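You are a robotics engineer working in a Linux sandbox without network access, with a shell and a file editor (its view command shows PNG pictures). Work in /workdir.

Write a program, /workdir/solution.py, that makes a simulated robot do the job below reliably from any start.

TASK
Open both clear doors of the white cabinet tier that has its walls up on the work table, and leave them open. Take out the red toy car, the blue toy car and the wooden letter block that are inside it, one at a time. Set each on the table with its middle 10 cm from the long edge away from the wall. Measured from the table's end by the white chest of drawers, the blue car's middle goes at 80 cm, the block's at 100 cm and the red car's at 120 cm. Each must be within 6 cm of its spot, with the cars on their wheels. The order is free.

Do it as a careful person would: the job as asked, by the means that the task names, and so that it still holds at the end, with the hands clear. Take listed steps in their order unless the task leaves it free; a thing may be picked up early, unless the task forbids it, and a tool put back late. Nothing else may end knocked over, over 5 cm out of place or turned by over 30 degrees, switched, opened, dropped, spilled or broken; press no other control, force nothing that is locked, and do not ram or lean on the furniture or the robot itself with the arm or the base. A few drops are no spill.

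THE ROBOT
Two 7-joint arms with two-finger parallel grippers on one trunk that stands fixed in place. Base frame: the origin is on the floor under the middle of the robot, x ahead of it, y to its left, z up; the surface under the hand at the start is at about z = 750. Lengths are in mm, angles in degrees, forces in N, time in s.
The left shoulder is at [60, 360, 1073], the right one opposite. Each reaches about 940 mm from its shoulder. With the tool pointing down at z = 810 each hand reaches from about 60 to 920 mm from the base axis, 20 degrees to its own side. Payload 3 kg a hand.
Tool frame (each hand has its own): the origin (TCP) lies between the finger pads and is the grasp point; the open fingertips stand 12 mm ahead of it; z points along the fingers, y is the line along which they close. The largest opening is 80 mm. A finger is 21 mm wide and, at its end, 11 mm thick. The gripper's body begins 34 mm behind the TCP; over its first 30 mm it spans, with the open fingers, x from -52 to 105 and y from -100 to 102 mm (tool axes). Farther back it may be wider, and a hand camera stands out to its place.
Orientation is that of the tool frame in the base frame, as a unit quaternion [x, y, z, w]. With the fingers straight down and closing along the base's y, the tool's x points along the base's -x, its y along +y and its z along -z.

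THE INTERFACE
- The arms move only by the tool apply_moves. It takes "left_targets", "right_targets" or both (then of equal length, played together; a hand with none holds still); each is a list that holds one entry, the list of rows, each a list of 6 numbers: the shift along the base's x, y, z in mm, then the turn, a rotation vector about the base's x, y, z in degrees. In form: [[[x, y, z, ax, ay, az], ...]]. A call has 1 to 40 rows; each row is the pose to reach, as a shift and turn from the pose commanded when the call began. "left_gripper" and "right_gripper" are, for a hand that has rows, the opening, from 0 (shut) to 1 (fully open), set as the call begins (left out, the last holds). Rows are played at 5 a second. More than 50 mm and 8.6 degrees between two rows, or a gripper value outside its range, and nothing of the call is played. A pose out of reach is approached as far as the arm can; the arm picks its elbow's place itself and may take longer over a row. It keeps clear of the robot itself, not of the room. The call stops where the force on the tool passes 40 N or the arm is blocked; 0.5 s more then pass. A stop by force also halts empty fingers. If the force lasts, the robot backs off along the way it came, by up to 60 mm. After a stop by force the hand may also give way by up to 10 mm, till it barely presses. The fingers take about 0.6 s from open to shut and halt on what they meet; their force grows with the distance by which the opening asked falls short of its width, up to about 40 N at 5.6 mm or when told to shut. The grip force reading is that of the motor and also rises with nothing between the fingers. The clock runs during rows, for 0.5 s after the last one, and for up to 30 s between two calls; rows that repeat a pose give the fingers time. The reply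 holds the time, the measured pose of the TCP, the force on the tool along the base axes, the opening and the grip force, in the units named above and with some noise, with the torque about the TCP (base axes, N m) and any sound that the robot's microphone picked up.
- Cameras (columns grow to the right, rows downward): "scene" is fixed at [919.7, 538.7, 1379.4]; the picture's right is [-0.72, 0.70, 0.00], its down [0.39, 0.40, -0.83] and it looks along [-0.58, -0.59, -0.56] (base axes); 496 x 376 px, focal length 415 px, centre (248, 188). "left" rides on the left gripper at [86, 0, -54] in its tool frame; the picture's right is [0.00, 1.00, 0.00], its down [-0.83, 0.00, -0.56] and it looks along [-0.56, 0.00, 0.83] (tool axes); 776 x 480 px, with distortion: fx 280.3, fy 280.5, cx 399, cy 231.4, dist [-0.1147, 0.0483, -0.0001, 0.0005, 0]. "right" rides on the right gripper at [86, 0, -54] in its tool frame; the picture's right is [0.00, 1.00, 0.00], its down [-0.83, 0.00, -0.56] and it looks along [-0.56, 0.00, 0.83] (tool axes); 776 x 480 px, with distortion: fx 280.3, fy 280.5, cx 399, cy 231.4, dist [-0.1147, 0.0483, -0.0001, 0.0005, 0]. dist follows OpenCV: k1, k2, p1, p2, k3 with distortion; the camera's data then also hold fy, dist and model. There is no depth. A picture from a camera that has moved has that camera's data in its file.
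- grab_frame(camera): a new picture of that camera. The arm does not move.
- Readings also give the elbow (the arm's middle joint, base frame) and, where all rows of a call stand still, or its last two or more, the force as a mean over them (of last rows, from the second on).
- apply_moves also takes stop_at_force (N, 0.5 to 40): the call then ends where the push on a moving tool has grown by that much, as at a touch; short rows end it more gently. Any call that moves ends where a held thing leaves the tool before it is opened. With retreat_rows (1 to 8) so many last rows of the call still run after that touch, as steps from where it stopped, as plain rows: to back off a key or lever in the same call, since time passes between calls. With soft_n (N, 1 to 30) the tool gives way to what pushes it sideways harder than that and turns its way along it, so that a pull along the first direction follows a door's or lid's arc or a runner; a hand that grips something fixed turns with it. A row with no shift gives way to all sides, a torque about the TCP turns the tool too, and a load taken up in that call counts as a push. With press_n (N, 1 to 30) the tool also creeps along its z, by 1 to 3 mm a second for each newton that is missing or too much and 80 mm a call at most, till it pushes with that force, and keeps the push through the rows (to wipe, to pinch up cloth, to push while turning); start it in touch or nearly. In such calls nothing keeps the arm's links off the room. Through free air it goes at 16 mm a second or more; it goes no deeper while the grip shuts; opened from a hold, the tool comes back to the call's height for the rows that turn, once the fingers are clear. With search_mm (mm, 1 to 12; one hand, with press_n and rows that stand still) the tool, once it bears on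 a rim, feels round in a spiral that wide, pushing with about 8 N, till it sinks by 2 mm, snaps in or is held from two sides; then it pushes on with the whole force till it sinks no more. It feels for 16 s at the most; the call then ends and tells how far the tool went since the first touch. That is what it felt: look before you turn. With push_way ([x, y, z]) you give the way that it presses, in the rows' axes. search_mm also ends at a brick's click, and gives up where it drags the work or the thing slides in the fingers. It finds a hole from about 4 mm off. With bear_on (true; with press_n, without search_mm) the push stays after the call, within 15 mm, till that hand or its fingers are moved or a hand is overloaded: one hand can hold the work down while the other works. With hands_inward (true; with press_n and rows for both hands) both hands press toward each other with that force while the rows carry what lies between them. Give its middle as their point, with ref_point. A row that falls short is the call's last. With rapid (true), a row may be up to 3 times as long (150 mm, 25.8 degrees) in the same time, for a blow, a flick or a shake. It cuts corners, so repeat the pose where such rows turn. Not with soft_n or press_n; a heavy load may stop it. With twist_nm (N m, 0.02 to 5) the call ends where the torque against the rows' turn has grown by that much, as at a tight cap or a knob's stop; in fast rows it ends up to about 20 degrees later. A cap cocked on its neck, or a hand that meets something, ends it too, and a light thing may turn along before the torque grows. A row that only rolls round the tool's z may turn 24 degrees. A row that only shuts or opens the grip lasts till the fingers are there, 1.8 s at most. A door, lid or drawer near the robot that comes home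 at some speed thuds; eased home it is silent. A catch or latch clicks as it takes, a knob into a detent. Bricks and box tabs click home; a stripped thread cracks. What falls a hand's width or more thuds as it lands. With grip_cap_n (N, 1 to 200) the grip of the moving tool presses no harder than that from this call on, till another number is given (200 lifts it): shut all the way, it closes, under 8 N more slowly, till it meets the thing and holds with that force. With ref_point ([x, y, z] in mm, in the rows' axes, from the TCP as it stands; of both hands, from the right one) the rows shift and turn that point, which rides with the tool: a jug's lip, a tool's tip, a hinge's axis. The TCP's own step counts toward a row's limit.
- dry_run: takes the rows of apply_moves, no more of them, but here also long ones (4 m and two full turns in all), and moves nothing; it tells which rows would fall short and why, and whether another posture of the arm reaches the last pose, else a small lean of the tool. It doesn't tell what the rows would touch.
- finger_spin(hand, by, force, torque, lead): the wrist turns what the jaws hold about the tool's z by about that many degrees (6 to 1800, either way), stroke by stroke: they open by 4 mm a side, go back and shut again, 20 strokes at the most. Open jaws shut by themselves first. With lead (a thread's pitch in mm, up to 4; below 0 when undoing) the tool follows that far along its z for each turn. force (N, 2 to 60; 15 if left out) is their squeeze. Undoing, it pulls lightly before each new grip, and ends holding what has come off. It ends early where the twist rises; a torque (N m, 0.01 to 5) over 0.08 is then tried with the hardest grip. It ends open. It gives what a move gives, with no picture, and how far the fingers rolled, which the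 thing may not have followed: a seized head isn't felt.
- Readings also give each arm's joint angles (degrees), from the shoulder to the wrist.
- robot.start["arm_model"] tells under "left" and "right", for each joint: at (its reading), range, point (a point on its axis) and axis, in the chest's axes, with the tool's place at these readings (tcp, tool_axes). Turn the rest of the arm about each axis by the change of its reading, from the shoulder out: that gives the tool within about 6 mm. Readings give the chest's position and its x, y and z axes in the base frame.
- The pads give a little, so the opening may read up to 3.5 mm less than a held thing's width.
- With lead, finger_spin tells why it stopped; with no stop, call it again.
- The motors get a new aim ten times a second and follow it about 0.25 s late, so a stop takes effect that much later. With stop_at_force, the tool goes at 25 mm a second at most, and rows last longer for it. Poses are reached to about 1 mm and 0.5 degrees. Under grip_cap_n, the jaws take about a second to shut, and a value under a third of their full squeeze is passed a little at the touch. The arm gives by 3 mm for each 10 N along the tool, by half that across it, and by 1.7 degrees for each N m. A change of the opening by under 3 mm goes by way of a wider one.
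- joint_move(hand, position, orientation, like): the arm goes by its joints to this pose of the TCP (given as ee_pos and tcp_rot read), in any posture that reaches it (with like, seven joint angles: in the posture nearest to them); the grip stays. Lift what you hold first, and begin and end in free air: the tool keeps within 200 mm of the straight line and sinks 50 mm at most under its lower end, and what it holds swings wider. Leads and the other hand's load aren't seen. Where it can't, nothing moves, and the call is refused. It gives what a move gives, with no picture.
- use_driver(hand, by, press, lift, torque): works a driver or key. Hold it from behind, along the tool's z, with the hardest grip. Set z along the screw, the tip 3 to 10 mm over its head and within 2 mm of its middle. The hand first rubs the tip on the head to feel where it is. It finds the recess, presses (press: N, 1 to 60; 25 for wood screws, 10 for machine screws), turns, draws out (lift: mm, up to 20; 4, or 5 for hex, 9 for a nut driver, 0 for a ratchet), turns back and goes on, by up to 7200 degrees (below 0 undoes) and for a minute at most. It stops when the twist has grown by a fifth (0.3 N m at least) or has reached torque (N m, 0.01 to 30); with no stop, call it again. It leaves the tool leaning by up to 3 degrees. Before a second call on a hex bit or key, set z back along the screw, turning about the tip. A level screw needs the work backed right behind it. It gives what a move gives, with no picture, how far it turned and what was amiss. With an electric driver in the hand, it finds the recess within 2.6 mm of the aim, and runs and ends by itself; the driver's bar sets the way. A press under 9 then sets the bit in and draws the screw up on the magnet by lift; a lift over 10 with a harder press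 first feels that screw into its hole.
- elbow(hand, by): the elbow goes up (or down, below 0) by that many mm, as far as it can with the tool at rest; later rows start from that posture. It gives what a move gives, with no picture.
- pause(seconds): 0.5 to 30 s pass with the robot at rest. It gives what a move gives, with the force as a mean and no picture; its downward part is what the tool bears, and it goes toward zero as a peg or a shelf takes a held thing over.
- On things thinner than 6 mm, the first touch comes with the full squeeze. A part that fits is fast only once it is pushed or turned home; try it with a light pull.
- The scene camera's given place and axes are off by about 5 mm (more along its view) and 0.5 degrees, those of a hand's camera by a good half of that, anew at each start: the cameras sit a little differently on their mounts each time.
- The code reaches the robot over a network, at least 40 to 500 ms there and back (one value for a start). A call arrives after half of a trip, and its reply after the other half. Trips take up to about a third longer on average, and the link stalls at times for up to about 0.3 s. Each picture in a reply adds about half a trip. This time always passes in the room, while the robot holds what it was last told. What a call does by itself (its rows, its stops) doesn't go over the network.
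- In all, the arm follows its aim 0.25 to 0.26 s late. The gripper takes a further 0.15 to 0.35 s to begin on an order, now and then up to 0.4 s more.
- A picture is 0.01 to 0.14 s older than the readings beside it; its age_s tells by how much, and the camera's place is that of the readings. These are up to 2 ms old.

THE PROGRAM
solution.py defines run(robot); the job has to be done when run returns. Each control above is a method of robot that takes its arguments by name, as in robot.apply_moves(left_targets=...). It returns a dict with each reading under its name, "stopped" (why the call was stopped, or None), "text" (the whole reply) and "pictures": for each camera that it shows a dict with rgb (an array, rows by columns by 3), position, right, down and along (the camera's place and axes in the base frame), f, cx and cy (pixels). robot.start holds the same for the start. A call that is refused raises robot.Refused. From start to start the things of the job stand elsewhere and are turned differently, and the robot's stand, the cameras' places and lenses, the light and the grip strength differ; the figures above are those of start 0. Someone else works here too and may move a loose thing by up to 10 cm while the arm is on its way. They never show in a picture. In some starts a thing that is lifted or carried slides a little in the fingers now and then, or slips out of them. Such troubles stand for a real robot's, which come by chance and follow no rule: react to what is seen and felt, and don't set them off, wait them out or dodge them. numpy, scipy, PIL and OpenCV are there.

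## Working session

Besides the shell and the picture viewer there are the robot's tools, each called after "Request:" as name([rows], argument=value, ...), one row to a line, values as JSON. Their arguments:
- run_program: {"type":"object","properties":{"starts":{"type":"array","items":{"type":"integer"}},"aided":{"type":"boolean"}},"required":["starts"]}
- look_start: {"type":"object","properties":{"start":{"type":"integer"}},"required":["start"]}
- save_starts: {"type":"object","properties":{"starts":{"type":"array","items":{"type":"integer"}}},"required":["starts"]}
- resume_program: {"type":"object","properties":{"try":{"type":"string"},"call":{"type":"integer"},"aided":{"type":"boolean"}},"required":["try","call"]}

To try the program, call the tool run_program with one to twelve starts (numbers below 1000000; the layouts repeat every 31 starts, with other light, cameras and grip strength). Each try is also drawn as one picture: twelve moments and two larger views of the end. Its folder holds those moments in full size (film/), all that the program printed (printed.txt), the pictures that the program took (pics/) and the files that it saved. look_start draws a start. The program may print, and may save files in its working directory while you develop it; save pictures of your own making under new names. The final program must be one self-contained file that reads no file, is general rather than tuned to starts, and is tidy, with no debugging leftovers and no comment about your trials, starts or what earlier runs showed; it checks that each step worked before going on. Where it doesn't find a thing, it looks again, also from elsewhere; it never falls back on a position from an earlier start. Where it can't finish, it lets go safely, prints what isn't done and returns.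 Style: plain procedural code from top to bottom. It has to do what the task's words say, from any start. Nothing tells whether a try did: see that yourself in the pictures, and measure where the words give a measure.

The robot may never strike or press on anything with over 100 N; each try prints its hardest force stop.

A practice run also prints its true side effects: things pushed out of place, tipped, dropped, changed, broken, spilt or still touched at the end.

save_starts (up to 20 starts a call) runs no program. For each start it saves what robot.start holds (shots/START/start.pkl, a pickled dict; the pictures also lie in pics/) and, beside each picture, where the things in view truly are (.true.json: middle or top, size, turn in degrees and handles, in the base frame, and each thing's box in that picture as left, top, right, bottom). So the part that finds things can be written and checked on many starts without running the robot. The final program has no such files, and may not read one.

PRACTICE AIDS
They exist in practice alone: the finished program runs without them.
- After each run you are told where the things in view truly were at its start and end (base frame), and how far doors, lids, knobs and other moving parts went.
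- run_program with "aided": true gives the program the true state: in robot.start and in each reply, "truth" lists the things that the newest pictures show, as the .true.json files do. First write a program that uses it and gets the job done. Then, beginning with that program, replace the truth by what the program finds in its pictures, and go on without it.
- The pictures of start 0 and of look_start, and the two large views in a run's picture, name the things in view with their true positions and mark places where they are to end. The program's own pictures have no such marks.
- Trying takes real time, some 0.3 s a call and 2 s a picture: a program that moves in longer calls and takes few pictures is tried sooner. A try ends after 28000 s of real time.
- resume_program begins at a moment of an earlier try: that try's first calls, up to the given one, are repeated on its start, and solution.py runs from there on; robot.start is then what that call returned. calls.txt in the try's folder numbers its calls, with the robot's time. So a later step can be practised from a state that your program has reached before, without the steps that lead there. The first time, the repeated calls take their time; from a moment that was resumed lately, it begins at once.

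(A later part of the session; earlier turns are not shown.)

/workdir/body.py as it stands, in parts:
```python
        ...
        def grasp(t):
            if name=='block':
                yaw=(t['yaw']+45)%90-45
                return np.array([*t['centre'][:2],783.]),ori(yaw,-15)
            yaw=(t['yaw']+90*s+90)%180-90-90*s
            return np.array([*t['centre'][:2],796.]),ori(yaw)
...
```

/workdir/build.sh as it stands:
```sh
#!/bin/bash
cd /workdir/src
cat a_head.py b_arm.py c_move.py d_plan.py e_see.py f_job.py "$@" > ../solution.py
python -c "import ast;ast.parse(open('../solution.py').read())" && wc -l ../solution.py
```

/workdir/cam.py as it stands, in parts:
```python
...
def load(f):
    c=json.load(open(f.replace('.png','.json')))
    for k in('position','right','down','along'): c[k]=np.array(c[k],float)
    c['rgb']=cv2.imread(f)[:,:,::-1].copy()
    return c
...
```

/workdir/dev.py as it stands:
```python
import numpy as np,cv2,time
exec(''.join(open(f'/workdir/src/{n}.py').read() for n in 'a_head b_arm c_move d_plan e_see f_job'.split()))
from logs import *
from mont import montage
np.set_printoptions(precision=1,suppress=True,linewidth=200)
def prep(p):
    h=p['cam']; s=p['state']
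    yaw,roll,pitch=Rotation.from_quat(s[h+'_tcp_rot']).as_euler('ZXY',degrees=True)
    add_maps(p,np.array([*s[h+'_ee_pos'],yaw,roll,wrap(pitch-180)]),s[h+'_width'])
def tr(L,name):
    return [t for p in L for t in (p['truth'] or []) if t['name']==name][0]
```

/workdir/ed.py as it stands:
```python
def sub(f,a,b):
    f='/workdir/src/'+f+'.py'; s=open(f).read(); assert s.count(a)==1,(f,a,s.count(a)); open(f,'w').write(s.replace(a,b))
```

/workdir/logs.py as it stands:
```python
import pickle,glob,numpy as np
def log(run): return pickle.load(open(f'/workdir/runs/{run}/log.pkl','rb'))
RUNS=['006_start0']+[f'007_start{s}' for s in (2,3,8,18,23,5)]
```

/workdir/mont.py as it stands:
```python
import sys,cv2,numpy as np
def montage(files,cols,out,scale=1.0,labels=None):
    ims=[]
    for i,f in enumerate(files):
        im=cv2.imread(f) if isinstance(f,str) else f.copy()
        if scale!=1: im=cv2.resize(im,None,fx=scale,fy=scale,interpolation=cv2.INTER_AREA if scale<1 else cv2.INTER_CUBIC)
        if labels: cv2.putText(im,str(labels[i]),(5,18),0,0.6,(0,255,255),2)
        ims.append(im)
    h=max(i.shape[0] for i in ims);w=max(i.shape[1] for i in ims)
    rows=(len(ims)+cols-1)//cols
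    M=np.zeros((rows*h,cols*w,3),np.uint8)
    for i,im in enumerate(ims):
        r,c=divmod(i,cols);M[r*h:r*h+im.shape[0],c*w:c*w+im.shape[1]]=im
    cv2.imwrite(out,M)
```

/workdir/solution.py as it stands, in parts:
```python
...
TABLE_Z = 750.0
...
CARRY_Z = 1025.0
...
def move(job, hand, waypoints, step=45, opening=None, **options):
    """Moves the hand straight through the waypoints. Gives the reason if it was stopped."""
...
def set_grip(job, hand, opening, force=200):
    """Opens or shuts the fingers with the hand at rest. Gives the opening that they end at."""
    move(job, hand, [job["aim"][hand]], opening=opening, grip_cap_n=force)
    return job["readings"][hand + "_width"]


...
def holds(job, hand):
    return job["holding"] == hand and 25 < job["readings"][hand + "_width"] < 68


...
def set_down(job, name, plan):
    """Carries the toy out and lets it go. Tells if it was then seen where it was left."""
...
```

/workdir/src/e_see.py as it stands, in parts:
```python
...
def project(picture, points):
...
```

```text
truly, parts that move: base tier left door turns from 0 (shut) to 150 (open) degrees: 0 at the start, 0 to 133.1 on the way, 133.1 at the end; base tier right door turns from 0 (shut) to 150 (open) degrees: 0 at the start, 0 to 136 on the way, 135.9 at the end; base tier front snap bead slides from 0 (shut) to 4 (open) mm: 0 at the start, 0 to 0 on the way, 0 at the end; base tier left side panel turns from 0 (shut) to 90 (open) degrees: 90 at the start, 90 to 90 on the way, 90 at the end; base tier right snap bead slides from 0 (shut) to 4 (open) mm: 0 at the start, 0 to 0 on the way, 0 at the end; base tier door frame turns from 0 (shut) to 90 (open) degrees: 90 at the start, 89.9 to 90 on the way, 90 at the end; base tier right side panel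 turns from 0 (shut) to 90 (open) degrees: 90 at the start, 90 to 90 on the way, 90 at the end; next tier right side panel turns from 0 (shut) to 90 (open) degrees: -0 at the start, -0 to -0 on the way, -0 at the end
Done: both doors are open and the three toys are on their spots.

start 2500: the program ran to its end; ended at 318 s after 128 calls; force stops 0; side effects: none; picture: runs/027_start2500/film.png
truly, at the start (base frame, mm): base tier left door middle [584.0, 128.0, 871.0], turned to 0.0 degrees (shut 0.0, open 150.0); base tier right door middle [584.0, -90.0, 871.0], turned to 0.0 degrees (shut 0.0, open 150.0); toy car middle [765.0, 129.0, 794.0], turned -90.0 degrees; work table front strip top [305.0, 0.0, 750.0], turned -90.0 degrees; toy car middle [765.0, -91.0, 794.0], turned -90.0 degrees; letter block middle [735.0, 19.0, 781.0], turned -90.0 degrees; base tier left snap bead middle [785.0, 252.0, 967.0], slid to 0.0 (shut 0.0, open 4.0); base tier right snap bead middle [785.0, -215.0, 967.0], slid to 0.0 (shut 0.0, open 4.0); base tier left side panel middle [785.0, 254.0, 872.0], turned to 90.0 degrees (shut 0.0, open 90.0); base tier front snap bead middle [586.0, 19.0, 967.0], slid to 0.0 (shut 0.0, open 4.0); base tier right side panel middle [785.0, -216.0, 872.0], turned to 90.0 degrees (shut 0.0, open 90.0); base tier door frame middle [584.0, 19.0, 846.0], turned to 90.0 degrees (shut 0.0, open 90.0); next tier right side panel middle [710.0, 447.0, 779.0], turned to -0.0 degrees (shut 0.0, open 90.0); next tier right door middle [612.0, 480.0, 768.0], turned to -0.0 degrees (shut 0.0, open 150.0); rubber mallet middle [515.0, -470.0, 779.0], turned -86.0 degrees; next tier door frame middle [587.0, 589.0, 768.0],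 turned to -0.0 degrees (shut 0.0, open 90.0)
truly, at the end (base frame, mm): base tier left door middle [506.0, 303.0, 871.0], turned to 133.1 degrees (shut 0.0, open 150.0); base tier right door middle [510.0, -269.0, 871.0], turned to 135.8 degrees (shut 0.0, open 150.0); toy car middle [285.0, 195.0, 781.0], turned 90.0 degrees; work table front strip top [305.0, 0.0, 750.0], turned -90.0 degrees; toy car middle [284.0, -201.0, 781.0], turned -135.0 degrees; letter block middle [286.0, -3.0, 768.0], turned 180.0 degrees; rubber mallet middle [515.0, -470.0, 779.0], turned -86.0 degrees; sponge middle [510.0, -720.0, 766.0]; next tier door frame middle [587.0, 589.0, 768.0], turned to -0.0 degrees (shut 0.0, open 90.0); next tier left door middle [612.0, 698.0, 768.0], turned to -0.0 degrees (shut 0.0, open 150.0); rolled socks middle [519.0, 902.0, 776.0]; next tier right door middle [612.0, 480.0, 768.0], turned to -0.0 degrees (shut 0.0, open 150.0)
truly, parts that move: base tier left door turns from 0 (shut) to 150 (open) degrees: 0 at the start, 0 to 133.1 on the way, 133.1 at the end; base tier right door turns from 0 (shut) to 150 (open) degrees: 0 at the start, 0 to 135.8 on the way, 135.8 at the end; base tier left snap bead slides from 0 (shut) to 4 (open) mm: 0 at the start, 0 to 0 on the way, 0 at the end; base tier right snap bead slides from 0 (shut) to 4 (open) mm: 0 at the start, 0 to 0 on the way, 0 at the end; base tier left side panel turns from 0 (shut) to 90 (open) degrees: 90 at the start, 90 to 90 on the way, 90 at the end; base tier front snap bead slides from 0 (shut) to 4 (open) mm: 0 at the start, 0 to 0 on the way, 0 at the end; base tier right side panel turns from 0 (shut) to 90 (open) degrees: 90 at the start, 90 to 90 on the way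, 90 at the end; base tier door frame turns from 0 (shut) to 90 (open) degrees: 90 at the start, 89.8 to 90 on the way, 90 at the end
Done: both doors are open and the three toys are on their spots.

start 70018: the program ran to its end; ended at 432 s after 150 calls; force stops 0; side effects: none; picture: runs/027_start70018/film.png
truly, at the start (base frame, mm): base tier left door middle [584.0, 128.0, 871.0], turned to 0.0 degrees (shut 0.0, open 150.0); base tier right door middle [584.0, -90.0, 871.0], turned to 0.0 degrees (shut 0.0, open 150.0); toy car middle [765.0, 129.0, 794.0], turned -90.0 degrees; work table front strip top [305.0, 0.0, 750.0], turned -90.0 degrees; toy car middle [765.0, -91.0, 794.0], turned -90.0 degrees; letter block middle [735.0, 19.0, 781.0], turned -90.0 degrees; base tier right snap bead middle [785.0, -214.0, 967.0], slid to 0.0 (shut 0.0, open 4.0); base tier left snap bead middle [785.0, 252.0, 967.0], slid to 0.0 (shut 0.0, open 4.0); base tier right side panel middle [785.0, -216.0, 872.0], turned to 90.0 degrees (shut 0.0, open 90.0); base tier left side panel middle [785.0, 254.0, 872.0], turned to 90.0 degrees (shut 0.0, open 90.0); base tier front snap bead middle [586.0, 19.0, 967.0], slid to 0.0 (shut 0.0, open 4.0); base tier door frame middle [584.0, 19.0, 846.0], turned to 90.0 degrees (shut 0.0, open 90.0); next tier right side panel middle [710.0, 447.0, 779.0], turned to -0.0 degrees (shut 0.0, open 90.0); next tier right door middle [612.0, 480.0, 768.0], turned to -0.0 degrees (shut 0.0, open 150.0); rubber mallet middle [515.0, -470.0, 779.0], turned -86.0 degrees; base tier middle [785.0, 19.0, 769.0], turned -90.0 degrees
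truly, at the end (base frame, mm): base tier left door middle [508.0, 305.0, 871.0], turned to 134.3 degrees (shut 0.0, open 150.0); base tier right door middle [513.0, -271.0, 871.0], turned to 137.9 degrees (shut 0.0, open 150.0); toy car middle [284.0, 200.0, 781.0], turned 90.0 degrees; work table front strip top [305.0, 0.0, 750.0], turned -90.0 degrees; toy car middle [284.0, -195.0, 781.0], turned 90.0 degrees; letter block middle [280.0, 2.0, 768.0], turned 180.0 degrees; rubber mallet middle [515.0, -470.0, 779.0], turned -86.0 degrees; sponge middle [510.0, -720.0, 766.0]; next tier door frame middle [587.0, 589.0, 768.0], turned to -0.0 degrees (shut 0.0, open 90.0); next tier left door middle [612.0, 698.0, 768.0], turned to -0.0 degrees (shut 0.0, open 150.0); rolled socks middle [519.0, 902.0, 776.0]; next tier right door middle [612.0, 480.0, 768.0], turned to -0.0 degrees (shut 0.0, open 150.0)
truly, parts that move: base tier left door turns from 0 (shut) to 150 (open) degrees: 0 at the start, 0 to 134.4 on the way, 134.3 at the end; base tier right door turns from 0 (shut) to 150 (open) degrees: 0 at the start, 0 to 138 on the way, 137.9 at the end; base tier right snap bead slides from 0 (shut) to 4 (open) mm: 0 at the start, 0 to 0 on the way, 0 at the end; base tier left snap bead slides from 0 (shut) to 4 (open) mm: 0 at the start, 0 to 0 on the way, 0 at the end; base tier right side panel turns from 0 (shut) to 90 (open) degrees: 90 at the start, 90 to 90 on the way, 90 at the end; base tier left side panel turns from 0 (shut) to 90 (open) degrees: 90 at the start, 90 to 90 on the way, 90 at the end; base tier front snap bead slides from 0 (shut) to 4 (open) mm: 0 at the start, 0 to 0 on the way, 0 at the end; base tier door frame turns from 0 (shut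) to 90 (open) degrees: 90 at the start, 89.7 to 90 on the way, 90 at the end
Done: both doors are open and the three toys are on their spots.
```

```bash
cd /workdir; cp solution.py solution_027.py; ls runs/027_start151 runs/027_start151/film; ls runs/027_start151/pics | head -8; sed -n 56,64p runs/027_start151/calls.txt; python - <<'EOF'
import cv2,glob,numpy as np
tiles=[]
for s in [144,145,148,149,150,151,153,154,311,499,2500,70018]:
    f=sorted(glob.glob(f'runs/027_start{s}/pics/*.png'))
    im=cv2.imread(f'runs/027_start{s}/film.png')
    t=cv2.resize(im[400:600,990:1255][40:160,30:200],None,fx=2.3,fy=2.3,interpolation=cv2.INTER_CUBIC)
    tiles.append(t)
print(f[-3:])
EOF
```

```text
runs/027_start151:
calls.txt
film
film.png
pics
printed.txt
solution.py

runs/027_start151/film:
00_0s.png
01_29s.png
02_58s.png
03_77s.png
04_106s.png
05_144s.png
06_186s.png
07_237s.png
08_298s.png
09_361s.png
10_451s.png
11_534s.png
000_left.json
000_left.png
000_right.json
000_right.png
000_scene.json
000_scene.png
005_right.json
005_right.png
56 149.1 s apply_moves
57 151.2 s apply_moves
58 152.9 s apply_moves
59 153.9 s apply_moves
60 155.8 s apply_moves
61 157.4 s apply_moves
62 160.2 s joint_move
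63 160.6 s grab_frame
64 163.0 s joint_move
['runs/027_start70018/pics/180_left.png', 'runs/027_start70018/pics/184_right.png', 'runs/027_start70018/pics/186_right.png']
```

```bash
cd /workdir && cat > endcheck.py <<'EOF'
import cv2,glob,json,sys,numpy as np
tiles=[]
for d in sys.argv[1:]:
    f=sorted(glob.glob(d+'/film/*.png'))[-1]; im=cv2.imread(f)
    c=json.load(open(d+'/pics/000_scene.json'))
    r=np.array([c['right'],c['down'],c['along']])@(np.array([280,-20,775.])-c['position'])
    u,v=(r[:2]/r[2]*c['f']+[c['cx'],c['cy']]).astype(int)
    t=cv2.resize(im[v-48:v+56,u-95:u+85],None,fx=2.3,fy=2.3,interpolation=cv2.INTER_CUBIC)
    cv2.putText(t,d.split('start')[1],(4,18),0,0.6,(0,255,255),2); tiles.append(t)
while len(tiles)%3: tiles.append(0*t)
cv2.imwrite('view/a.png',np.vstack([np.hstack(tiles[i:i+3]) for i in range(0,len(tiles),3)]))
EOF
python endcheck.py runs/027_*; cat runs/027_start151/pics/005_right.json | head -c 600; echo; grep -l "thud" -r runs/027_* | head
```

```text
{"position": [363.3, -527.2, 1138.2], "right": [0.9851, 0.1722, 0.0027], "down": [0.1214, -0.7058, 0.6979], "along": [0.1221, -0.6872, -0.7162], "f": 280.3, "cx": 399.0, "cy": 231.4, "fy": 280.5, "dist": [-0.1147, 0.0483, -0.0001, 0.0005, 0], "model": "radial", "age_s": 0.047}
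```

View /workdir/view/a.png

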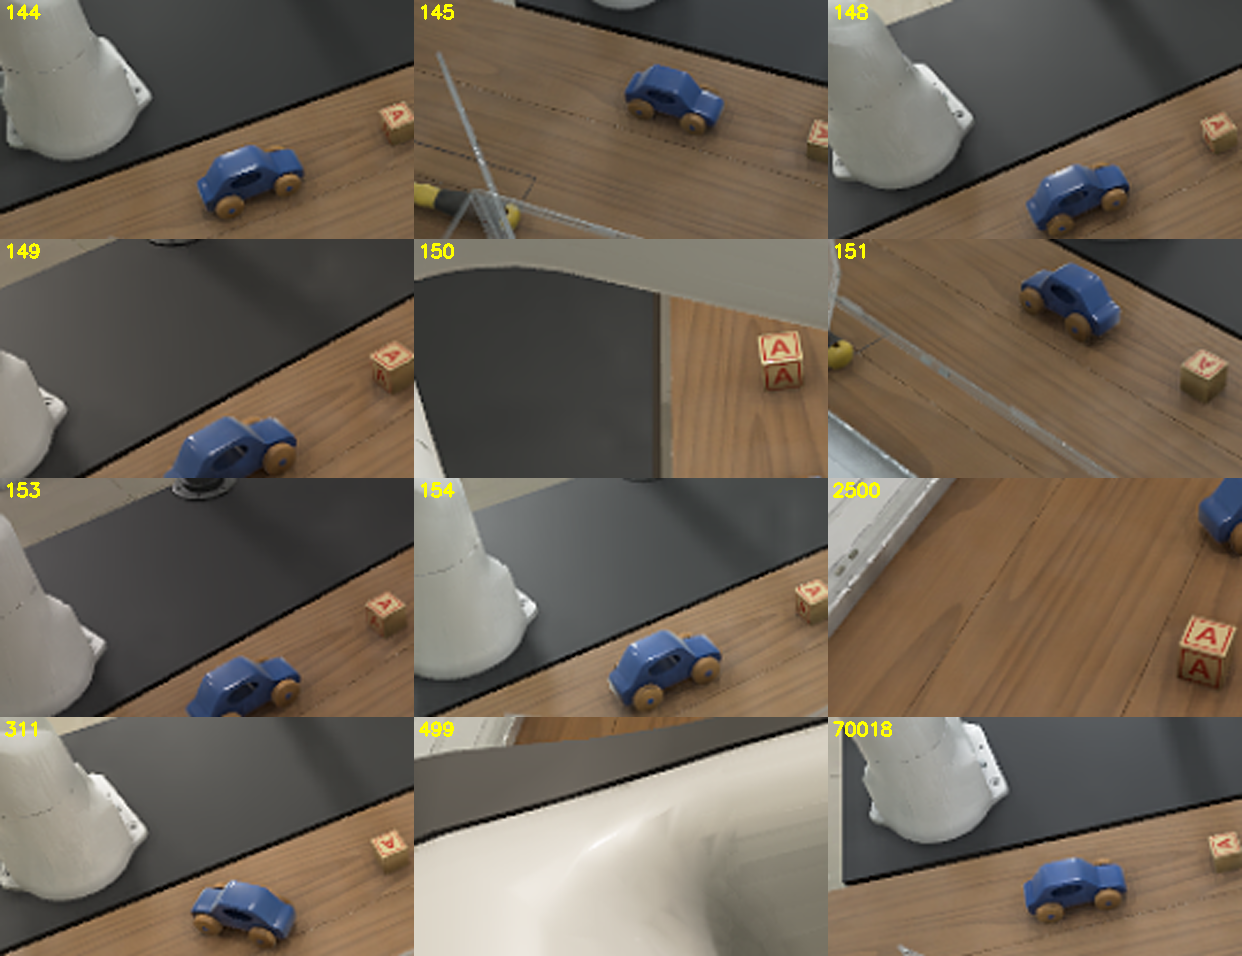

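```bash
cd /workdir && cat > endcheck.py <<'EOF'
from dev import *
import glob,json,sys
tiles=[]
for d in sys.argv[1:]:
    best=None
    for f in sorted(glob.glob(d+'/pics/*_[lr]*.json'))[-4:]:
        c=json.load(open(f)); c['position']=np.array(c['position'])
        if c['position'][0]<480: best=(f,c)
    f,c=best; im=cv2.imread(f[:-4]+'png')
    y,x=np.meshgrid(np.arange(310,-350,-1.6),np.arange(390,160,-1.6))
    px=project(c,np.stack([x,y,0*x+780],2)).astype(np.float32)
    t=cv2.remap(im,px[...,0],px[...,1],cv2.INTER_CUBIC); t=cv2.resize(t,None,fx=1.45,fy=1.45,interpolation=cv2.INTER_CUBIC)
    cv2.putText(t,d.split('start')[1]+' '+f.split('/')[-1][:-5],(4,16),0,0.5,(0,255,255),1); tiles.append(t)
while len(tiles)%2: tiles.append(0*t)
cv2.imwrite('view/a.png',np.vstack([np.hstack(tiles[i:i+2]) for i in range(0,len(tiles),2)]))
EOF
python endcheck.py runs/027_*
```

```text
(no output)
```

View /workdir/view/a.png

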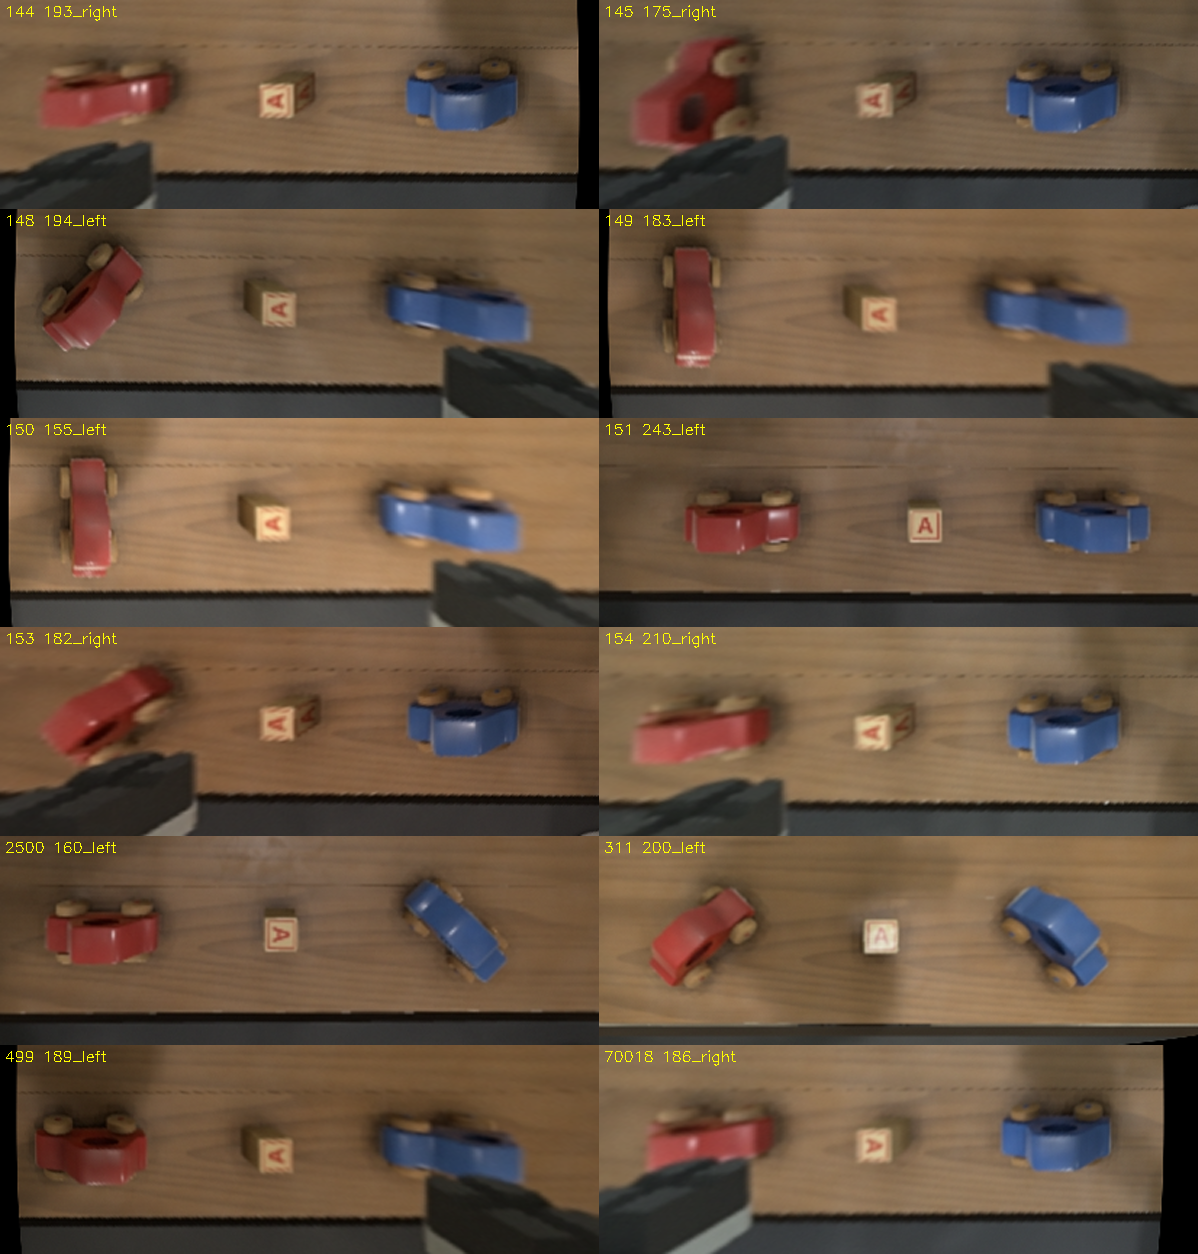

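```bash
cd /workdir && python - <<'EOF'
import cv2,glob,numpy as np
a=cv2.imread(sorted(glob.glob('runs/027_start145/film/*.png'))[-1]); print(a.shape)
cv2.imwrite('view/a.png',a)
EOF
for s in 130 136 138 141; do echo == $s; tail -42 runs/026_start$s/dev.txt | awk '/plan_fetch/{buf=""} {buf=buf"\n"$0} END{print buf}' | grep "see_car\|see_block\|see_tier" | sed 's/array//g; s/  */ /g' | awk '/see_tier/{buf=""} {buf=buf"\n"$0} END{print buf}' | cut -c1-70 | paste - - - | head -7; done
```

```text
(400, 640, 3)
== 130
	 > see_tier [582.1 -51.1 0.2] 0.4s	 > see_car None 0.0s
 > see_car None 0.0s	 > see_block (([669.1, 208.9, -42.8]), 750.0, 0.06) 0.4s	 > see_car ('red car', ([282.8, 197.7, 269.9]), 0, 0.6) 0.8s
 > see_car ('blue car', ([ 284.2, -203.5, 90.3]), 0, 0.59) 0.9s	 > see_block (([281.7, -3.6, 0.8]), 750.0, 0.88) 2.0s	 > see_car ('red car', ([281.7, 197.8, 270.8]), 0, 0.89) 0.5s
 > see_car ('blue car', ([ 285.1, -204.1, 88.1]), 0, 0.58) 0.6s	 > see_block (([284.6, -3.6, 0. ]), 750.0, 0.66) 1.6s	 > see_car ('red car', ([284.2, 200.6, 90.6]), 0, 0.59) 0.2s
 > see_car None 0.0s	 > see_block (([283.3, -1.1, 67.5]), 750.0, 0.58) 1.2s	 > see_car ('red car', ([281.8, 204.6, 269.6]), 0, 0.91) 1.0s
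 > see_car ('blue car', ([ 276.1, -201.9, 83.6]), 0, 0.56) 0.2s	 > see_block (([282.1, 5.1, 0. ]), 750.0, 0.76) 1.6s	 > see_car None 0.0s
 > see_car ('blue car', ([ 282.2, -202.3, 88. ]), 0, 0.65) 0.9s	 > see_block (([284.1, 1.4, -6.8]), 750.0, 0.63) 1.0s	
== 136
	 > see_tier [595. -5.6 0.5] 0.4s	 > see_car None 0.0s
 > see_car None 0.0s	 > see_block (([ 612.8, -264.7, -10.4]), 750.0, 0.15) 0.4s	 > see_car ('red car', ([280.8, 209.3, 450.2]), 0, 0.59) 0.5s
 > see_car ('blue car', ([ 279.9, -193.7, 270.6]), 0, 0.92) 0.6s	 > see_block (([275. , 8.8, -1.9]), 750.0, 0.92) 1.4s	 > see_car ('red car', ([281.4, 208.3, 450.2]), 0, 0.9) 0.7s
 > see_car ('blue car', ([ 280.6, -193.7, 268.6]), 0, 0.78) 0.6s	 > see_block (([276. , 8.1, -2.2]), 750.0, 0.76) 1.2s	
== 138
	 > see_tier [595. -1.9 0.8] 0.3s	 > see_car None 0.0s
 > see_car None 0.0s	 > see_block (([577.5, 281.2, 52.5]), 750.0, 0.15) 0.5s	 > see_car ('red car', ([323.2, 217.8, 271.1]), 0, 0.59) 0.8s
 > see_car ('blue car', ([ 326.1, -189.4, -0.2]), 0, 0.89) 0.7s	 > see_block (([326.2, 12.5, 0. ]), 750.0, 0.85) 1.7s	 > see_car ('red car', ([321.9, 221.3, 449.2]), 0, 0.89) 0.7s
 > see_car ('blue car', ([ 325.1, -190.3, 0.4]), 0, 0.88) 0.8s	 > see_block (([327.5, 12.8, -0.5]), 750.0, 0.76) 1.7s	
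== 141
	 > see_tier [599.4 -2.7 0. ] 0.4s	 > see_car None 0.0s
 > see_car None 0.0s	 > see_block (([950.4, 317.7, 36. ]), 750.0, 0.08) 0.4s	 > see_car ('red car', ([326.8, 210.2, 450. ]), 0, 0.59) 0.6s
 > see_car ('blue car', ([ 328.7, -197.3, 0.2]), 0, 0.87) 0.8s	 > see_block (([323.1, 4.8, 0. ]), 750.0, 0.82) 1.7s	 > see_car ('red car', ([326.1, 209.7, 450.1]), 0, 0.91) 0.8s
 > see_car ('blue car', ([ 328.4, -197.9, 2.1]), 0, 0.85) 0.7s	 > see_block (([324.4, 4.8, 0. ]), 750.0, 0.74) 1.7s	
```

View /workdir/view/a.png

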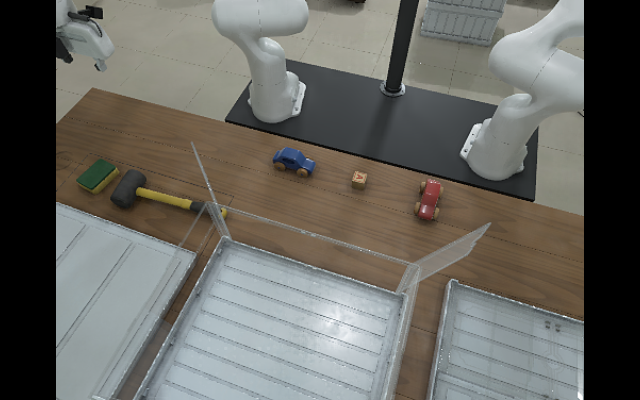

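```bash
cd /workdir && rm -rf src_bak_027 && cp -r src src_bak_027 && python - <<'EOF'
from ed import sub
sub('c_move','''    """Keeps the readings and the pose that the next rows will count from."""
''','''    """Keeps the readings and the pose that the next rows will count from, and notices if a held toy is gone."""
''')
sub('c_move','''        job["aim"][hand] = reached
''','''        job["aim"][hand] = reached
    if job["holding"] == hand and job["readings"][hand + "_width"] < THINNEST_HOLD:
        job["holding"] = None
        print(f"A toy slipped out of the {hand} hand, {reached[2] - TABLE_Z:.0f} mm over the table.")
''')
sub('a_head','''180: (38, 52, 5, 62, 31)}
''','''180: (38, 52, 5, 62, 31)}
THINNEST_HOLD, THICKEST_HOLD = 25.0, 68.0
''')
sub('f_job','''def holds(job, hand):
    return job["holding"] == hand and 25 < job["readings"][hand + "_width"] < 68


''','')
sub('f_job','''    set_grip(job, hand, opening)
    job["holding"] = None
''','''    job["holding"] = None
    set_grip(job, hand, opening)
''')
sub('f_job','''        if job["aim"][hand][2] < grasp[2] + 10:
            job["holding"] = hand
            set_grip(job, hand, 0)
        if not holds(job, hand):
            set_grip(job, hand, plan["opening"])
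            job["holding"] = None
        move(job, hand, [above], step=20)
    if holds(job, hand):
        move(job, hand, [plan["out"][0]], step=30)
    if not holds(job, hand):
        move(job, hand, [hover], step=30)
    return holds(job, hand)
''','''        if job["aim"][hand][2] < grasp[2] + 10 and THINNEST_HOLD < set_grip(job, hand, 0) < THICKEST_HOLD:
            job["holding"] = hand
        else:
            set_grip(job, hand, plan["opening"])
        move(job, hand, [above], step=20)
    if job["holding"]:
        move(job, hand, [plan["out"][0]], step=30)
    if not job["holding"]:
        move(job, hand, [hover], step=30)
    return job["holding"] == hand
''')
sub('f_job','''step=35) and holds(job, hand):''','''step=35) and job["holding"]:''')
sub('f_job','''    if not holds(job, hand):
        if job["aim"][hand][2] < CARRY_Z - 10:''','''    if not job["holding"]:
        if job["aim"][hand][2] < CARRY_Z - 10:''')
sub('f_job','''        done = lifted and set_down(job, name, plan)
        job["holding"] = None
        if not done:
''','''        if not (lifted and set_down(job, name, plan)):
''')
sub('f_job','''            if holds(job, hand):
''','''            if job["holding"] == hand:
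''')
EOF
./build.sh; grep -n "holds(\|holding" solution.py; sed -n '/^def let_go/,$p' solution.py
```

```text
964 ../solution.py
212:    if job["holding"] == hand and job["readings"][hand + "_width"] < THINNEST_HOLD:
213:        job["holding"] = None
816:    job["holding"] = None
851:            job["holding"] = hand
855:    if job["holding"]:
857:    if not job["holding"]:
859:    return job["holding"] == hand
866:    if move(job, hand, [top, clear, low, over], step=35) and job["holding"]:
869:    if not job["holding"]:
942:           "table": None, "tier": None, "toys": {}, "open": [], "holding": None, "tried": {hand: [] for hand in SIDE}}
954:            if job["holding"] == hand:
def let_go(job, hand, lowest, opening, away):
    """Lowers what the hand holds till it rests on something, then opens and moves away by that much."""
    down = shifted(job["aim"][hand], (0, 0, lowest - job["aim"][hand][2]))
    move(job, hand, [down], step=4, stop_at_force=5)
    job["holding"] = None
    set_grip(job, hand, opening)
    move(job, hand, [shifted(job["aim"][hand], away)], step=12)


def still_there(job, hand, name, within):
    """Looks at the toy again and keeps what shows. Tells if it lies as it did, or gives None if it doesn't show."""
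    before, toy = job["toys"][name], see_toy(job, look(job, hand), name)
    if toy is None:
        return None
    job["toys"][name] = toy
    turned = abs(wrap(toy["place"][2] - before["place"][2], 90 if name == "block" else 180))
    tipped = wrap(lie_of(toy, before["place"][2]) - (before["roll"], before["dip"])).any()
    moved = distance(toy["place"], before["place"])
    return bool(moved < within and turned < (25 if name == "block" else 10) and not tipped)


def pick_up(job, name, plan):
    """Goes in to the toy, looking twice on the way, and lifts it. Tells if it is in the hand."""
    hand, (ready, hover, above, grasp) = plan["hand"], plan["in"]
    planned = job["toys"][name]["place"]
    job["tried"][hand].append(grasp)
    take_turn(job, hand)
    travel(job, hand, ready, plan["joints"])
    move(job, hand, [hover], opening=plan["opening"])
    from_afar = still_there(job, hand, name, 20)
    if from_afar is False:
        return False
    above = shifted(above, (job["toys"][name]["place"] - planned) * (1, 1, 0))
    from_near = not move(job, hand, [above], stop_at_force=8) and still_there(job, hand, name, 12 if from_afar else 20)
    if from_near or from_afar and from_near is None:
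        grasp = shifted(grasp, (job["toys"][name]["place"] - planned) * (1, 1, 0))
        if move(job, hand, [grasp], stop_at_force=6):
            move(job, hand, [backed_off(job["aim"][hand], 3)])
        if job["aim"][hand][2] < grasp[2] + 10 and THINNEST_HOLD < set_grip(job, hand, 0) < THICKEST_HOLD:
            job["holding"] = hand
        else:
            set_grip(job, hand, plan["opening"])
        move(job, hand, [above], step=20)
    if job["holding"]:
        move(job, hand, [plan["out"][0]], step=30)
    if not job["holding"]:
        move(job, hand, [hover], step=30)
    return job["holding"] == hand


def set_down(job, name, plan):
    """Carries the toy out and lets it go. Tells if it was then seen where it was left."""
    hand, (_, top, clear, low, over, release, off, _) = plan["hand"], plan["out"]
    upright = job["toys"][name]["roll"] == 0
    if move(job, hand, [top, clear, low, over], step=35) and job["holding"]:
        rise(job, hand)
        move(job, hand, [shifted(over, (0, 0, TRAVEL_Z - over[2]))])
    if not job["holding"]:
        if job["aim"][hand][2] < CARRY_Z - 10:
            move(job, hand, [clear, top, plan["in"][1]])
        return False
    let_go(job, hand, release[2] - 25, 80 if upright else job["readings"][hand + "_width"] + 10, (off - release)[:3])
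    del job["toys"][name]
    if upright:
        job["toys"][name] = {"place": release[[0, 1, 3]], "roll": 0, "dip": 0, "floor": TABLE_Z}
    seen = upright and still_there(job, hand, name, 30)
    rise(job, hand)
    return seen


def bring(job, name):
    """Fetches one toy to its spot, finding it anew whenever it has moved, slipped or been tipped.
    Gives False if it can't be gripped where it lies."""
    misses = 0
    for _ in range(10):
        if name not in job["toys"] or in_place(job, name):
            break
        plan = plan_fetch(job, name) if misses < 3 else None
        if plan is None:
            return False
        lifted = pick_up(job, name, plan)
        misses = 0 if lifted else misses + 1
        if not (lifted and set_down(job, name, plan)):
            rise(job, plan["hand"])
            set_grip(job, plan["hand"], 80)
            find_toys(job, plan["hand"], [name])
    return True


def drag(job, name):
    """Presses lightly on a toy that can't be gripped, and draws it out of its tight place."""
    plan = plan_drag(job, name)
    if plan is None:
        return
    hand, joints, (ready, hover, above, top, end, off, _) = plan
    take_turn(job, hand)
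    travel(job, hand, ready, joints)
    move(job, hand, [hover], opening=0)
    if not move(job, hand, [above], stop_at_force=8):
        touched = move(job, hand, [shifted(top, (0, 0, 15)), shifted(top, (0, 0, -20))], stop_at_force=3)
        if touched and job["aim"][hand][2] < top[2] + 15:
            move(job, hand, [job["aim"][hand] + end - top], step=5, press_n=3, push_way=[0, 0, -1])
            above = off
        move(job, hand, [above], step=20)
    move(job, hand, [hover], step=30)
    rise(job, hand)
    set_grip(job, hand, 80)


def set_out_toys(job):
    """Brings the toys in turn, till a look at all three shows them on their spots.
    One that can't be gripped is tried again when the others are out of the way, and then dragged free."""
    find_toys(job, "left", SPOTS)
    for _ in range(6):
        stuck = []
        for name in SPOTS:
            if not bring(job, name):
                stuck.append(name)
        for name in stuck:
            if not bring(job, name):
                drag(job, name)
        find_toys(job, "left", SPOTS)
        if all(in_place(job, name) for name in SPOTS):
            return


# ---------------------------------------------------------------- the job

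def run(robot):
    job = {"robot": robot, "readings": dict(robot.start), "arms": robot.start["arm_model"], "aim": {},
           "table": None, "tier": None, "toys": {}, "open": [], "holding": None, "tried": {hand: [] for hand in SIDE}}
    for hand in SIDE:
        job["aim"][hand] = measured_pose(job, hand)
    try:
        find_table(job)
        for hand in ("right", "left"):
            open_door(job, hand)
        set_out_toys(job)
    except (GiveUp, robot.Refused) as reason:
        print("Stopped:", reason)
    for hand in SIDE:
        try:
            if job["holding"] == hand:
                let_go(job, hand, TABLE_Z + 15, 80, (0, 0, 65))
            park(job, hand)
        except (GiveUp, robot.Refused) as reason:
            print("Stopped:", reason)
    undone = [f"the {hand} door isn't open" for hand in SIDE if hand not in job["open"]]
    undone += [f"the {name} isn't on its spot" for name in SPOTS if not in_place(job, name)]
    if undone:
        print("Not done:", "; ".join(undone))
    else:
        print("Done: both doors are open and the three toys are on their spots.")
```

```bash
cd /workdir && python - <<'EOF'
import glob,json,collections
out={}
for f in glob.glob('shots/*/pics/*.true.json')+glob.glob('shots/*/*.true.json'):
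    s=int(f.split('/')[1]); d=json.load(open(f)); d=d if isinstance(d,list) else d.get('things',d.get('truth',[]))
    for t in d:
        if t['name']=='base tier door frame': out[s%31]=tuple(int(v) for v in (t.get('centre') or t.get('middle'))[:2])
print(sorted(out.items()))
EOF
ls runs | sed 's/.*start//' | sort -nu | tr '\n' ' '; ls shots | sort -n | tr '\n' ' '
```

```text
[(0, (559, 0)), (1, (558, 0)), (2, (615, 0)), (3, (584, -35)), (4, (561, -50)), (5, (584, -42)), (6, (584, -47)), (7, (584, -22)), (8, (584, -25)), (9, (584, -26)), (10, (584, -33)), (11, (608, 0)), (12, (597, 0)), (13, (584, -43)), (14, (608, 0)), (15, (561, 0)), (16, (563, -50)), (17, (604, 0)), (18, (584, -89)), (19, (584, -49)), (20, (584, 19)), (21, (584, -36)), (22, (584, -94)), (23, (634, 16)), (24, (584, -40)), (25, (584, -30)), (26, (584, -36)), (27, (584, -94)), (28, (634, 16)), (29, (584, -40)), (30, (584, -30))]
0 1 2 3 5 8 18 23 28 33 35 40 44 63 70 77 84 101 102 103 130 131 135 136 138 140 141 143 144 145 148 149 150 151 153 154 311 499 2500 70018 0 1 2 3 4 5 6 7 8 9 10 11 12 13 14 15 16 17 18 19 20 21 22 23 24 25 26 27 28 29 30 31 32 33 34 35 36 37 38 39 
```

Request:
run_program(starts=[6223,6228,6218,6222,6202,6204,6200,6211,6212,6216,6217,6207])

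```text
start 6223: the program ran to its end; ended at 391 s after 147 calls; force stops 0; side effects: none; picture: runs/028_start6223/film.png
truly, at the start (base frame, mm): base tier left door middle [634.0, 125.0, 871.0], turned to 0.0 degrees (shut 0.0, open 150.0); base tier right door middle [634.0, -93.0, 871.0], turned to 0.0 degrees (shut 0.0, open 150.0); toy car middle [815.0, 126.0, 794.0], turned -90.0 degrees; work table front strip top [355.0, 0.0, 750.0], turned -90.0 degrees; toy car middle [815.0, -94.0, 794.0], turned -90.0 degrees; letter block middle [785.0, 16.0, 781.0], turned -90.0 degrees; base tier front snap bead middle [636.0, 16.0, 967.0], slid to 0.0 (shut 0.0, open 4.0); base tier door frame middle [634.0, 16.0, 846.0], turned to 90.0 degrees (shut 0.0, open 90.0); base tier left side panel middle [835.0, 251.0, 872.0], turned to 90.0 degrees (shut 0.0, open 90.0); base tier right snap bead middle [835.0, -217.0, 967.0], slid to 0.0 (shut 0.0, open 4.0); next tier right side panel middle [760.0, 444.0, 779.0], turned to -0.0 degrees (shut 0.0, open 90.0); next tier right door middle [662.0, 477.0, 768.0], turned to -0.0 degrees (shut 0.0, open 150.0); base tier right side panel middle [835.0, -219.0, 872.0], turned to 90.0 degrees (shut 0.0, open 90.0); base tier middle [835.0, 16.0, 769.0], turned -90.0 degrees; next tier door frame middle [637.0, 586.0, 768.0], turned to -0.0 degrees (shut 0.0, open 90.0)
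truly, at the end (base frame, mm): base tier left door middle [555.0, 299.0, 871.0], turned to 133.9 degrees (shut 0.0, open 150.0); base tier right door middle [557.0, -273.0, 871.0], turned to 134.8 degrees (shut 0.0, open 150.0); toy car middle [328.0, 205.0, 781.0], turned 90.0 degrees; work table front strip top [355.0, 0.0, 750.0], turned -90.0 degrees; toy car middle [328.0, -194.0, 781.0], turned 0.0 degrees; letter block middle [328.0, 4.0, 768.0], turned 180.0 degrees; sponge middle [560.0, -720.0, 766.0]; rubber mallet middle [565.0, -470.0, 779.0], turned -86.0 degrees; next tier door frame middle [637.0, 586.0, 768.0], turned to -0.0 degrees (shut 0.0, open 90.0); next tier left door middle [662.0, 695.0, 768.0], turned to -0.0 degrees (shut 0.0, open 150.0); rolled socks middle [569.0, 902.0, 776.0]
truly, parts that move: base tier left door turns from 0 (shut) to 150 (open) degrees: 0 at the start, 0 to 134.2 on the way, 133.9 at the end; base tier right door turns from 0 (shut) to 150 (open) degrees: 0 at the start, 0 to 135 on the way, 134.8 at the end; base tier front snap bead slides from 0 (shut) to 4 (open) mm: 0 at the start, 0 to 0 on the way, 0 at the end; base tier door frame turns from 0 (shut) to 90 (open) degrees: 90 at the start, 89.8 to 90 on the way, 90 at the end; base tier left side panel turns from 0 (shut) to 90 (open) degrees: 90 at the start, 90 to 90 on the way, 90 at the end; base tier right snap bead slides from 0 (shut) to 4 (open) mm: 0 at the start, 0 to 0 on the way, 0 at the end; next tier right side panel turns from 0 (shut) to 90 (open) degrees: -0 at the start, -0 to -0 on the way, -0 at the end; next tier right door turns from 0 (shut) to 150 (open) degrees: -0 at the start, -0 to -0 on the way, -0 at the end
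Done: both doors are open and the three toys are on their spots.

start 6228: the program ran to its end; ended at 324 s after 132 calls; force stops 0; side effects: none; picture: runs/028_start6228/film.png
truly, at the start (base frame, mm): base tier left door middle [634.0, 125.0, 871.0], turned to 0.0 degrees (shut 0.0, open 150.0); base tier right door middle [634.0, -93.0, 871.0], turned to 0.0 degrees (shut 0.0, open 150.0); toy car middle [815.0, 126.0, 794.0], turned -90.0 degrees; work table front strip top [355.0, 0.0, 750.0], turned -90.0 degrees; toy car middle [815.0, -94.0, 794.0], turned -90.0 degrees; letter block middle [785.0, 16.0, 781.0], turned -90.0 degrees; base tier right snap bead middle [835.0, -218.0, 967.0], slid to 0.0 (shut 0.0, open 4.0); base tier front snap bead middle [636.0, 16.0, 967.0], slid to 0.0 (shut 0.0, open 4.0); base tier right side panel middle [835.0, -219.0, 872.0], turned to 90.0 degrees (shut 0.0, open 90.0); base tier door frame middle [634.0, 16.0, 846.0], turned to 90.0 degrees (shut 0.0, open 90.0); base tier left snap bead middle [835.0, 249.0, 967.0], slid to 0.0 (shut 0.0, open 4.0); base tier left side panel middle [835.0, 251.0, 872.0], turned to 90.0 degrees (shut 0.0, open 90.0); next tier right door middle [662.0, 477.0, 768.0], turned to -0.0 degrees (shut 0.0, open 150.0); rubber mallet middle [565.0, -470.0, 779.0], turned -86.0 degrees; next tier right side panel middle [760.0, 444.0, 779.0], turned to -0.0 degrees (shut 0.0, open 90.0); next tier door frame middle [637.0, 586.0, 768.0], turned to -0.0 degrees (shut 0.0, open 90.0)
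truly, at the end (base frame, mm): base tier left door middle [554.0, 298.0, 871.0], turned to 133.3 degrees (shut 0.0, open 150.0); base tier right door middle [558.0, -272.0, 871.0], turned to 134.7 degrees (shut 0.0, open 150.0); toy car middle [335.0, 200.0, 781.0], turned 180.0 degrees; work table front strip top [355.0, 0.0, 750.0], turned -90.0 degrees; toy car middle [331.0, -200.0, 781.0], turned 45.0 degrees; letter block middle [333.0, 0.0, 768.0], turned -180.0 degrees; sponge middle [560.0, -720.0, 766.0]; rubber mallet middle [565.0, -470.0, 779.0], turned -86.0 degrees; next tier door frame middle [637.0, 586.0, 768.0], turned to -0.0 degrees (shut 0.0, open 90.0); next tier left door middle [662.0, 695.0, 768.0], turned to -0.0 degrees (shut 0.0, open 150.0); rolled socks middle [569.0, 902.0, 776.0]
truly, parts that move: base tier left door turns from 0 (shut) to 150 (open) degrees: 0 at the start, 0 to 133.3 on the way, 133.3 at the end; base tier right door turns from 0 (shut) to 150 (open) degrees: 0 at the start, 0 to 134.9 on the way, 134.7 at the end; base tier right snap bead slides from 0 (shut) to 4 (open) mm: 0 at the start, 0 to 0 on the way, 0 at the end; base tier front snap bead slides from 0 (shut) to 4 (open) mm: 0 at the start, 0 to 0 on the way, 0 at the end; base tier right side panel turns from 0 (shut) to 90 (open) degrees: 90 at the start, 90 to 90 on the way, 90 at the end; base tier door frame turns from 0 (shut) to 90 (open) degrees: 90 at the start, 89.8 to 90 on the way, 90 at the end; base tier left snap bead slides from 0 (shut) to 4 (open) mm: 0 at the start, 0 to 0 on the way, 0 at the end; base tier left side panel turns from 0 (shut) to 90 (open) degrees: 90 at the start, 90 to 90 on the way, 90 at the end
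A toy slipped out of the left hand, 263 mm over the table.
Done: both doors are open and the three toys are on their spots.

start 6218: the program ran to its end; ended at 308 s after 124 calls; force stops 0; side effects: none; picture: runs/028_start6218/film.png
truly, at the start (base frame, mm): base tier left door middle [584.0, 20.0, 871.0], turned to 0.0 degrees (shut 0.0, open 150.0); base tier right door middle [584.0, -198.0, 871.0], turned to 0.0 degrees (shut 0.0, open 150.0); toy car middle [765.0, 21.0, 794.0], turned -90.0 degrees; work table front strip top [305.0, -50.0, 750.0], turned -90.0 degrees; toy car middle [765.0, -199.0, 794.0], turned -90.0 degrees; letter block middle [735.0, -89.0, 781.0], turned -90.0 degrees; base tier front snap bead middle [586.0, -89.0, 967.0], slid to 0.0 (shut 0.0, open 4.0); base tier left side panel middle [785.0, 146.0, 872.0], turned to 90.0 degrees (shut 0.0, open 90.0); base tier door frame middle [584.0, -89.0, 846.0], turned to 90.0 degrees (shut 0.0, open 90.0); base tier right snap bead middle [785.0, -322.0, 967.0], slid to 0.0 (shut 0.0, open 4.0); next tier right door middle [612.0, 372.0, 768.0], turned to -0.0 degrees (shut 0.0, open 150.0); next tier right side panel middle [710.0, 339.0, 779.0], turned to -0.0 degrees (shut 0.0, open 90.0); base tier right side panel middle [785.0, -324.0, 872.0], turned to 90.0 degrees (shut 0.0, open 90.0); rubber mallet middle [515.0, -520.0, 779.0], turned -86.0 degrees; next tier door frame middle [587.0, 481.0, 768.0], turned to -0.0 degrees (shut 0.0, open 90.0); base tier middle [785.0, -89.0, 769.0], turned -90.0 degrees
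truly, at the end (base frame, mm): base tier left door middle [509.0, 198.0, 871.0], turned to 135.0 degrees (shut 0.0, open 150.0); base tier right door middle [509.0, -376.0, 871.0], turned to 134.9 degrees (shut 0.0, open 150.0); toy car middle [282.0, 156.0, 781.0], turned 90.0 degrees; work table front strip top [305.0, -50.0, 750.0], turned -90.0 degrees; toy car middle [281.0, -245.0, 781.0], turned -90.0 degrees; letter block middle [282.0, -38.0, 768.0], turned -90.0 degrees; rubber mallet middle [515.0, -520.0, 779.0], turned -86.0 degrees; sponge middle [510.0, -770.0, 766.0]; next tier left door middle [612.0, 590.0, 768.0], turned to -0.0 degrees (shut 0.0, open 150.0); rolled socks middle [519.0, 852.0, 776.0]; next tier door frame middle [587.0, 481.0, 768.0], turned to -0.0 degrees (shut 0.0, open 90.0); next tier left side panel middle [710.0, 623.0, 779.0], turned to -0.0 degrees (shut 0.0, open 90.0)
truly, parts that move: base tier left door turns from 0 (shut) to 150 (open) degrees: 0 at the start, 0 to 135 on the way, 135 at the end; base tier right door turns from 0 (shut) to 150 (open) degrees: 0 at the start, 0 to 135.1 on the way, 134.9 at the end; base tier front snap bead slides from 0 (shut) to 4 (open) mm: 0 at the start, 0 to 0 on the way, 0 at the end; base tier left side panel turns from 0 (shut) to 90 (open) degrees: 90 at the start, 90 to 90 on the way, 90 at the end; base tier door frame turns from 0 (shut) to 90 (open) degrees: 90 at the start, 90 to 90 on the way, 90 at the end; base tier right snap bead slides from 0 (shut) to 4 (open) mm: 0 at the start, 0 to 0 on the way, 0 at the end; next tier right door turns from 0 (shut) to 150 (open) degrees: -0 at the start, -0 to -0 on the way, -0 at the end; next tier right side panel turns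 from 0 (shut) to 90 (open) degrees: -0 at the start, -0 to -0 on the way, -0 at the end
Done: both doors are open and the three toys are on their spots.

start 6222: the program ran to its end; ended at 458 s after 173 calls; force stops 0; side effects: none; picture: runs/028_start6222/film.png
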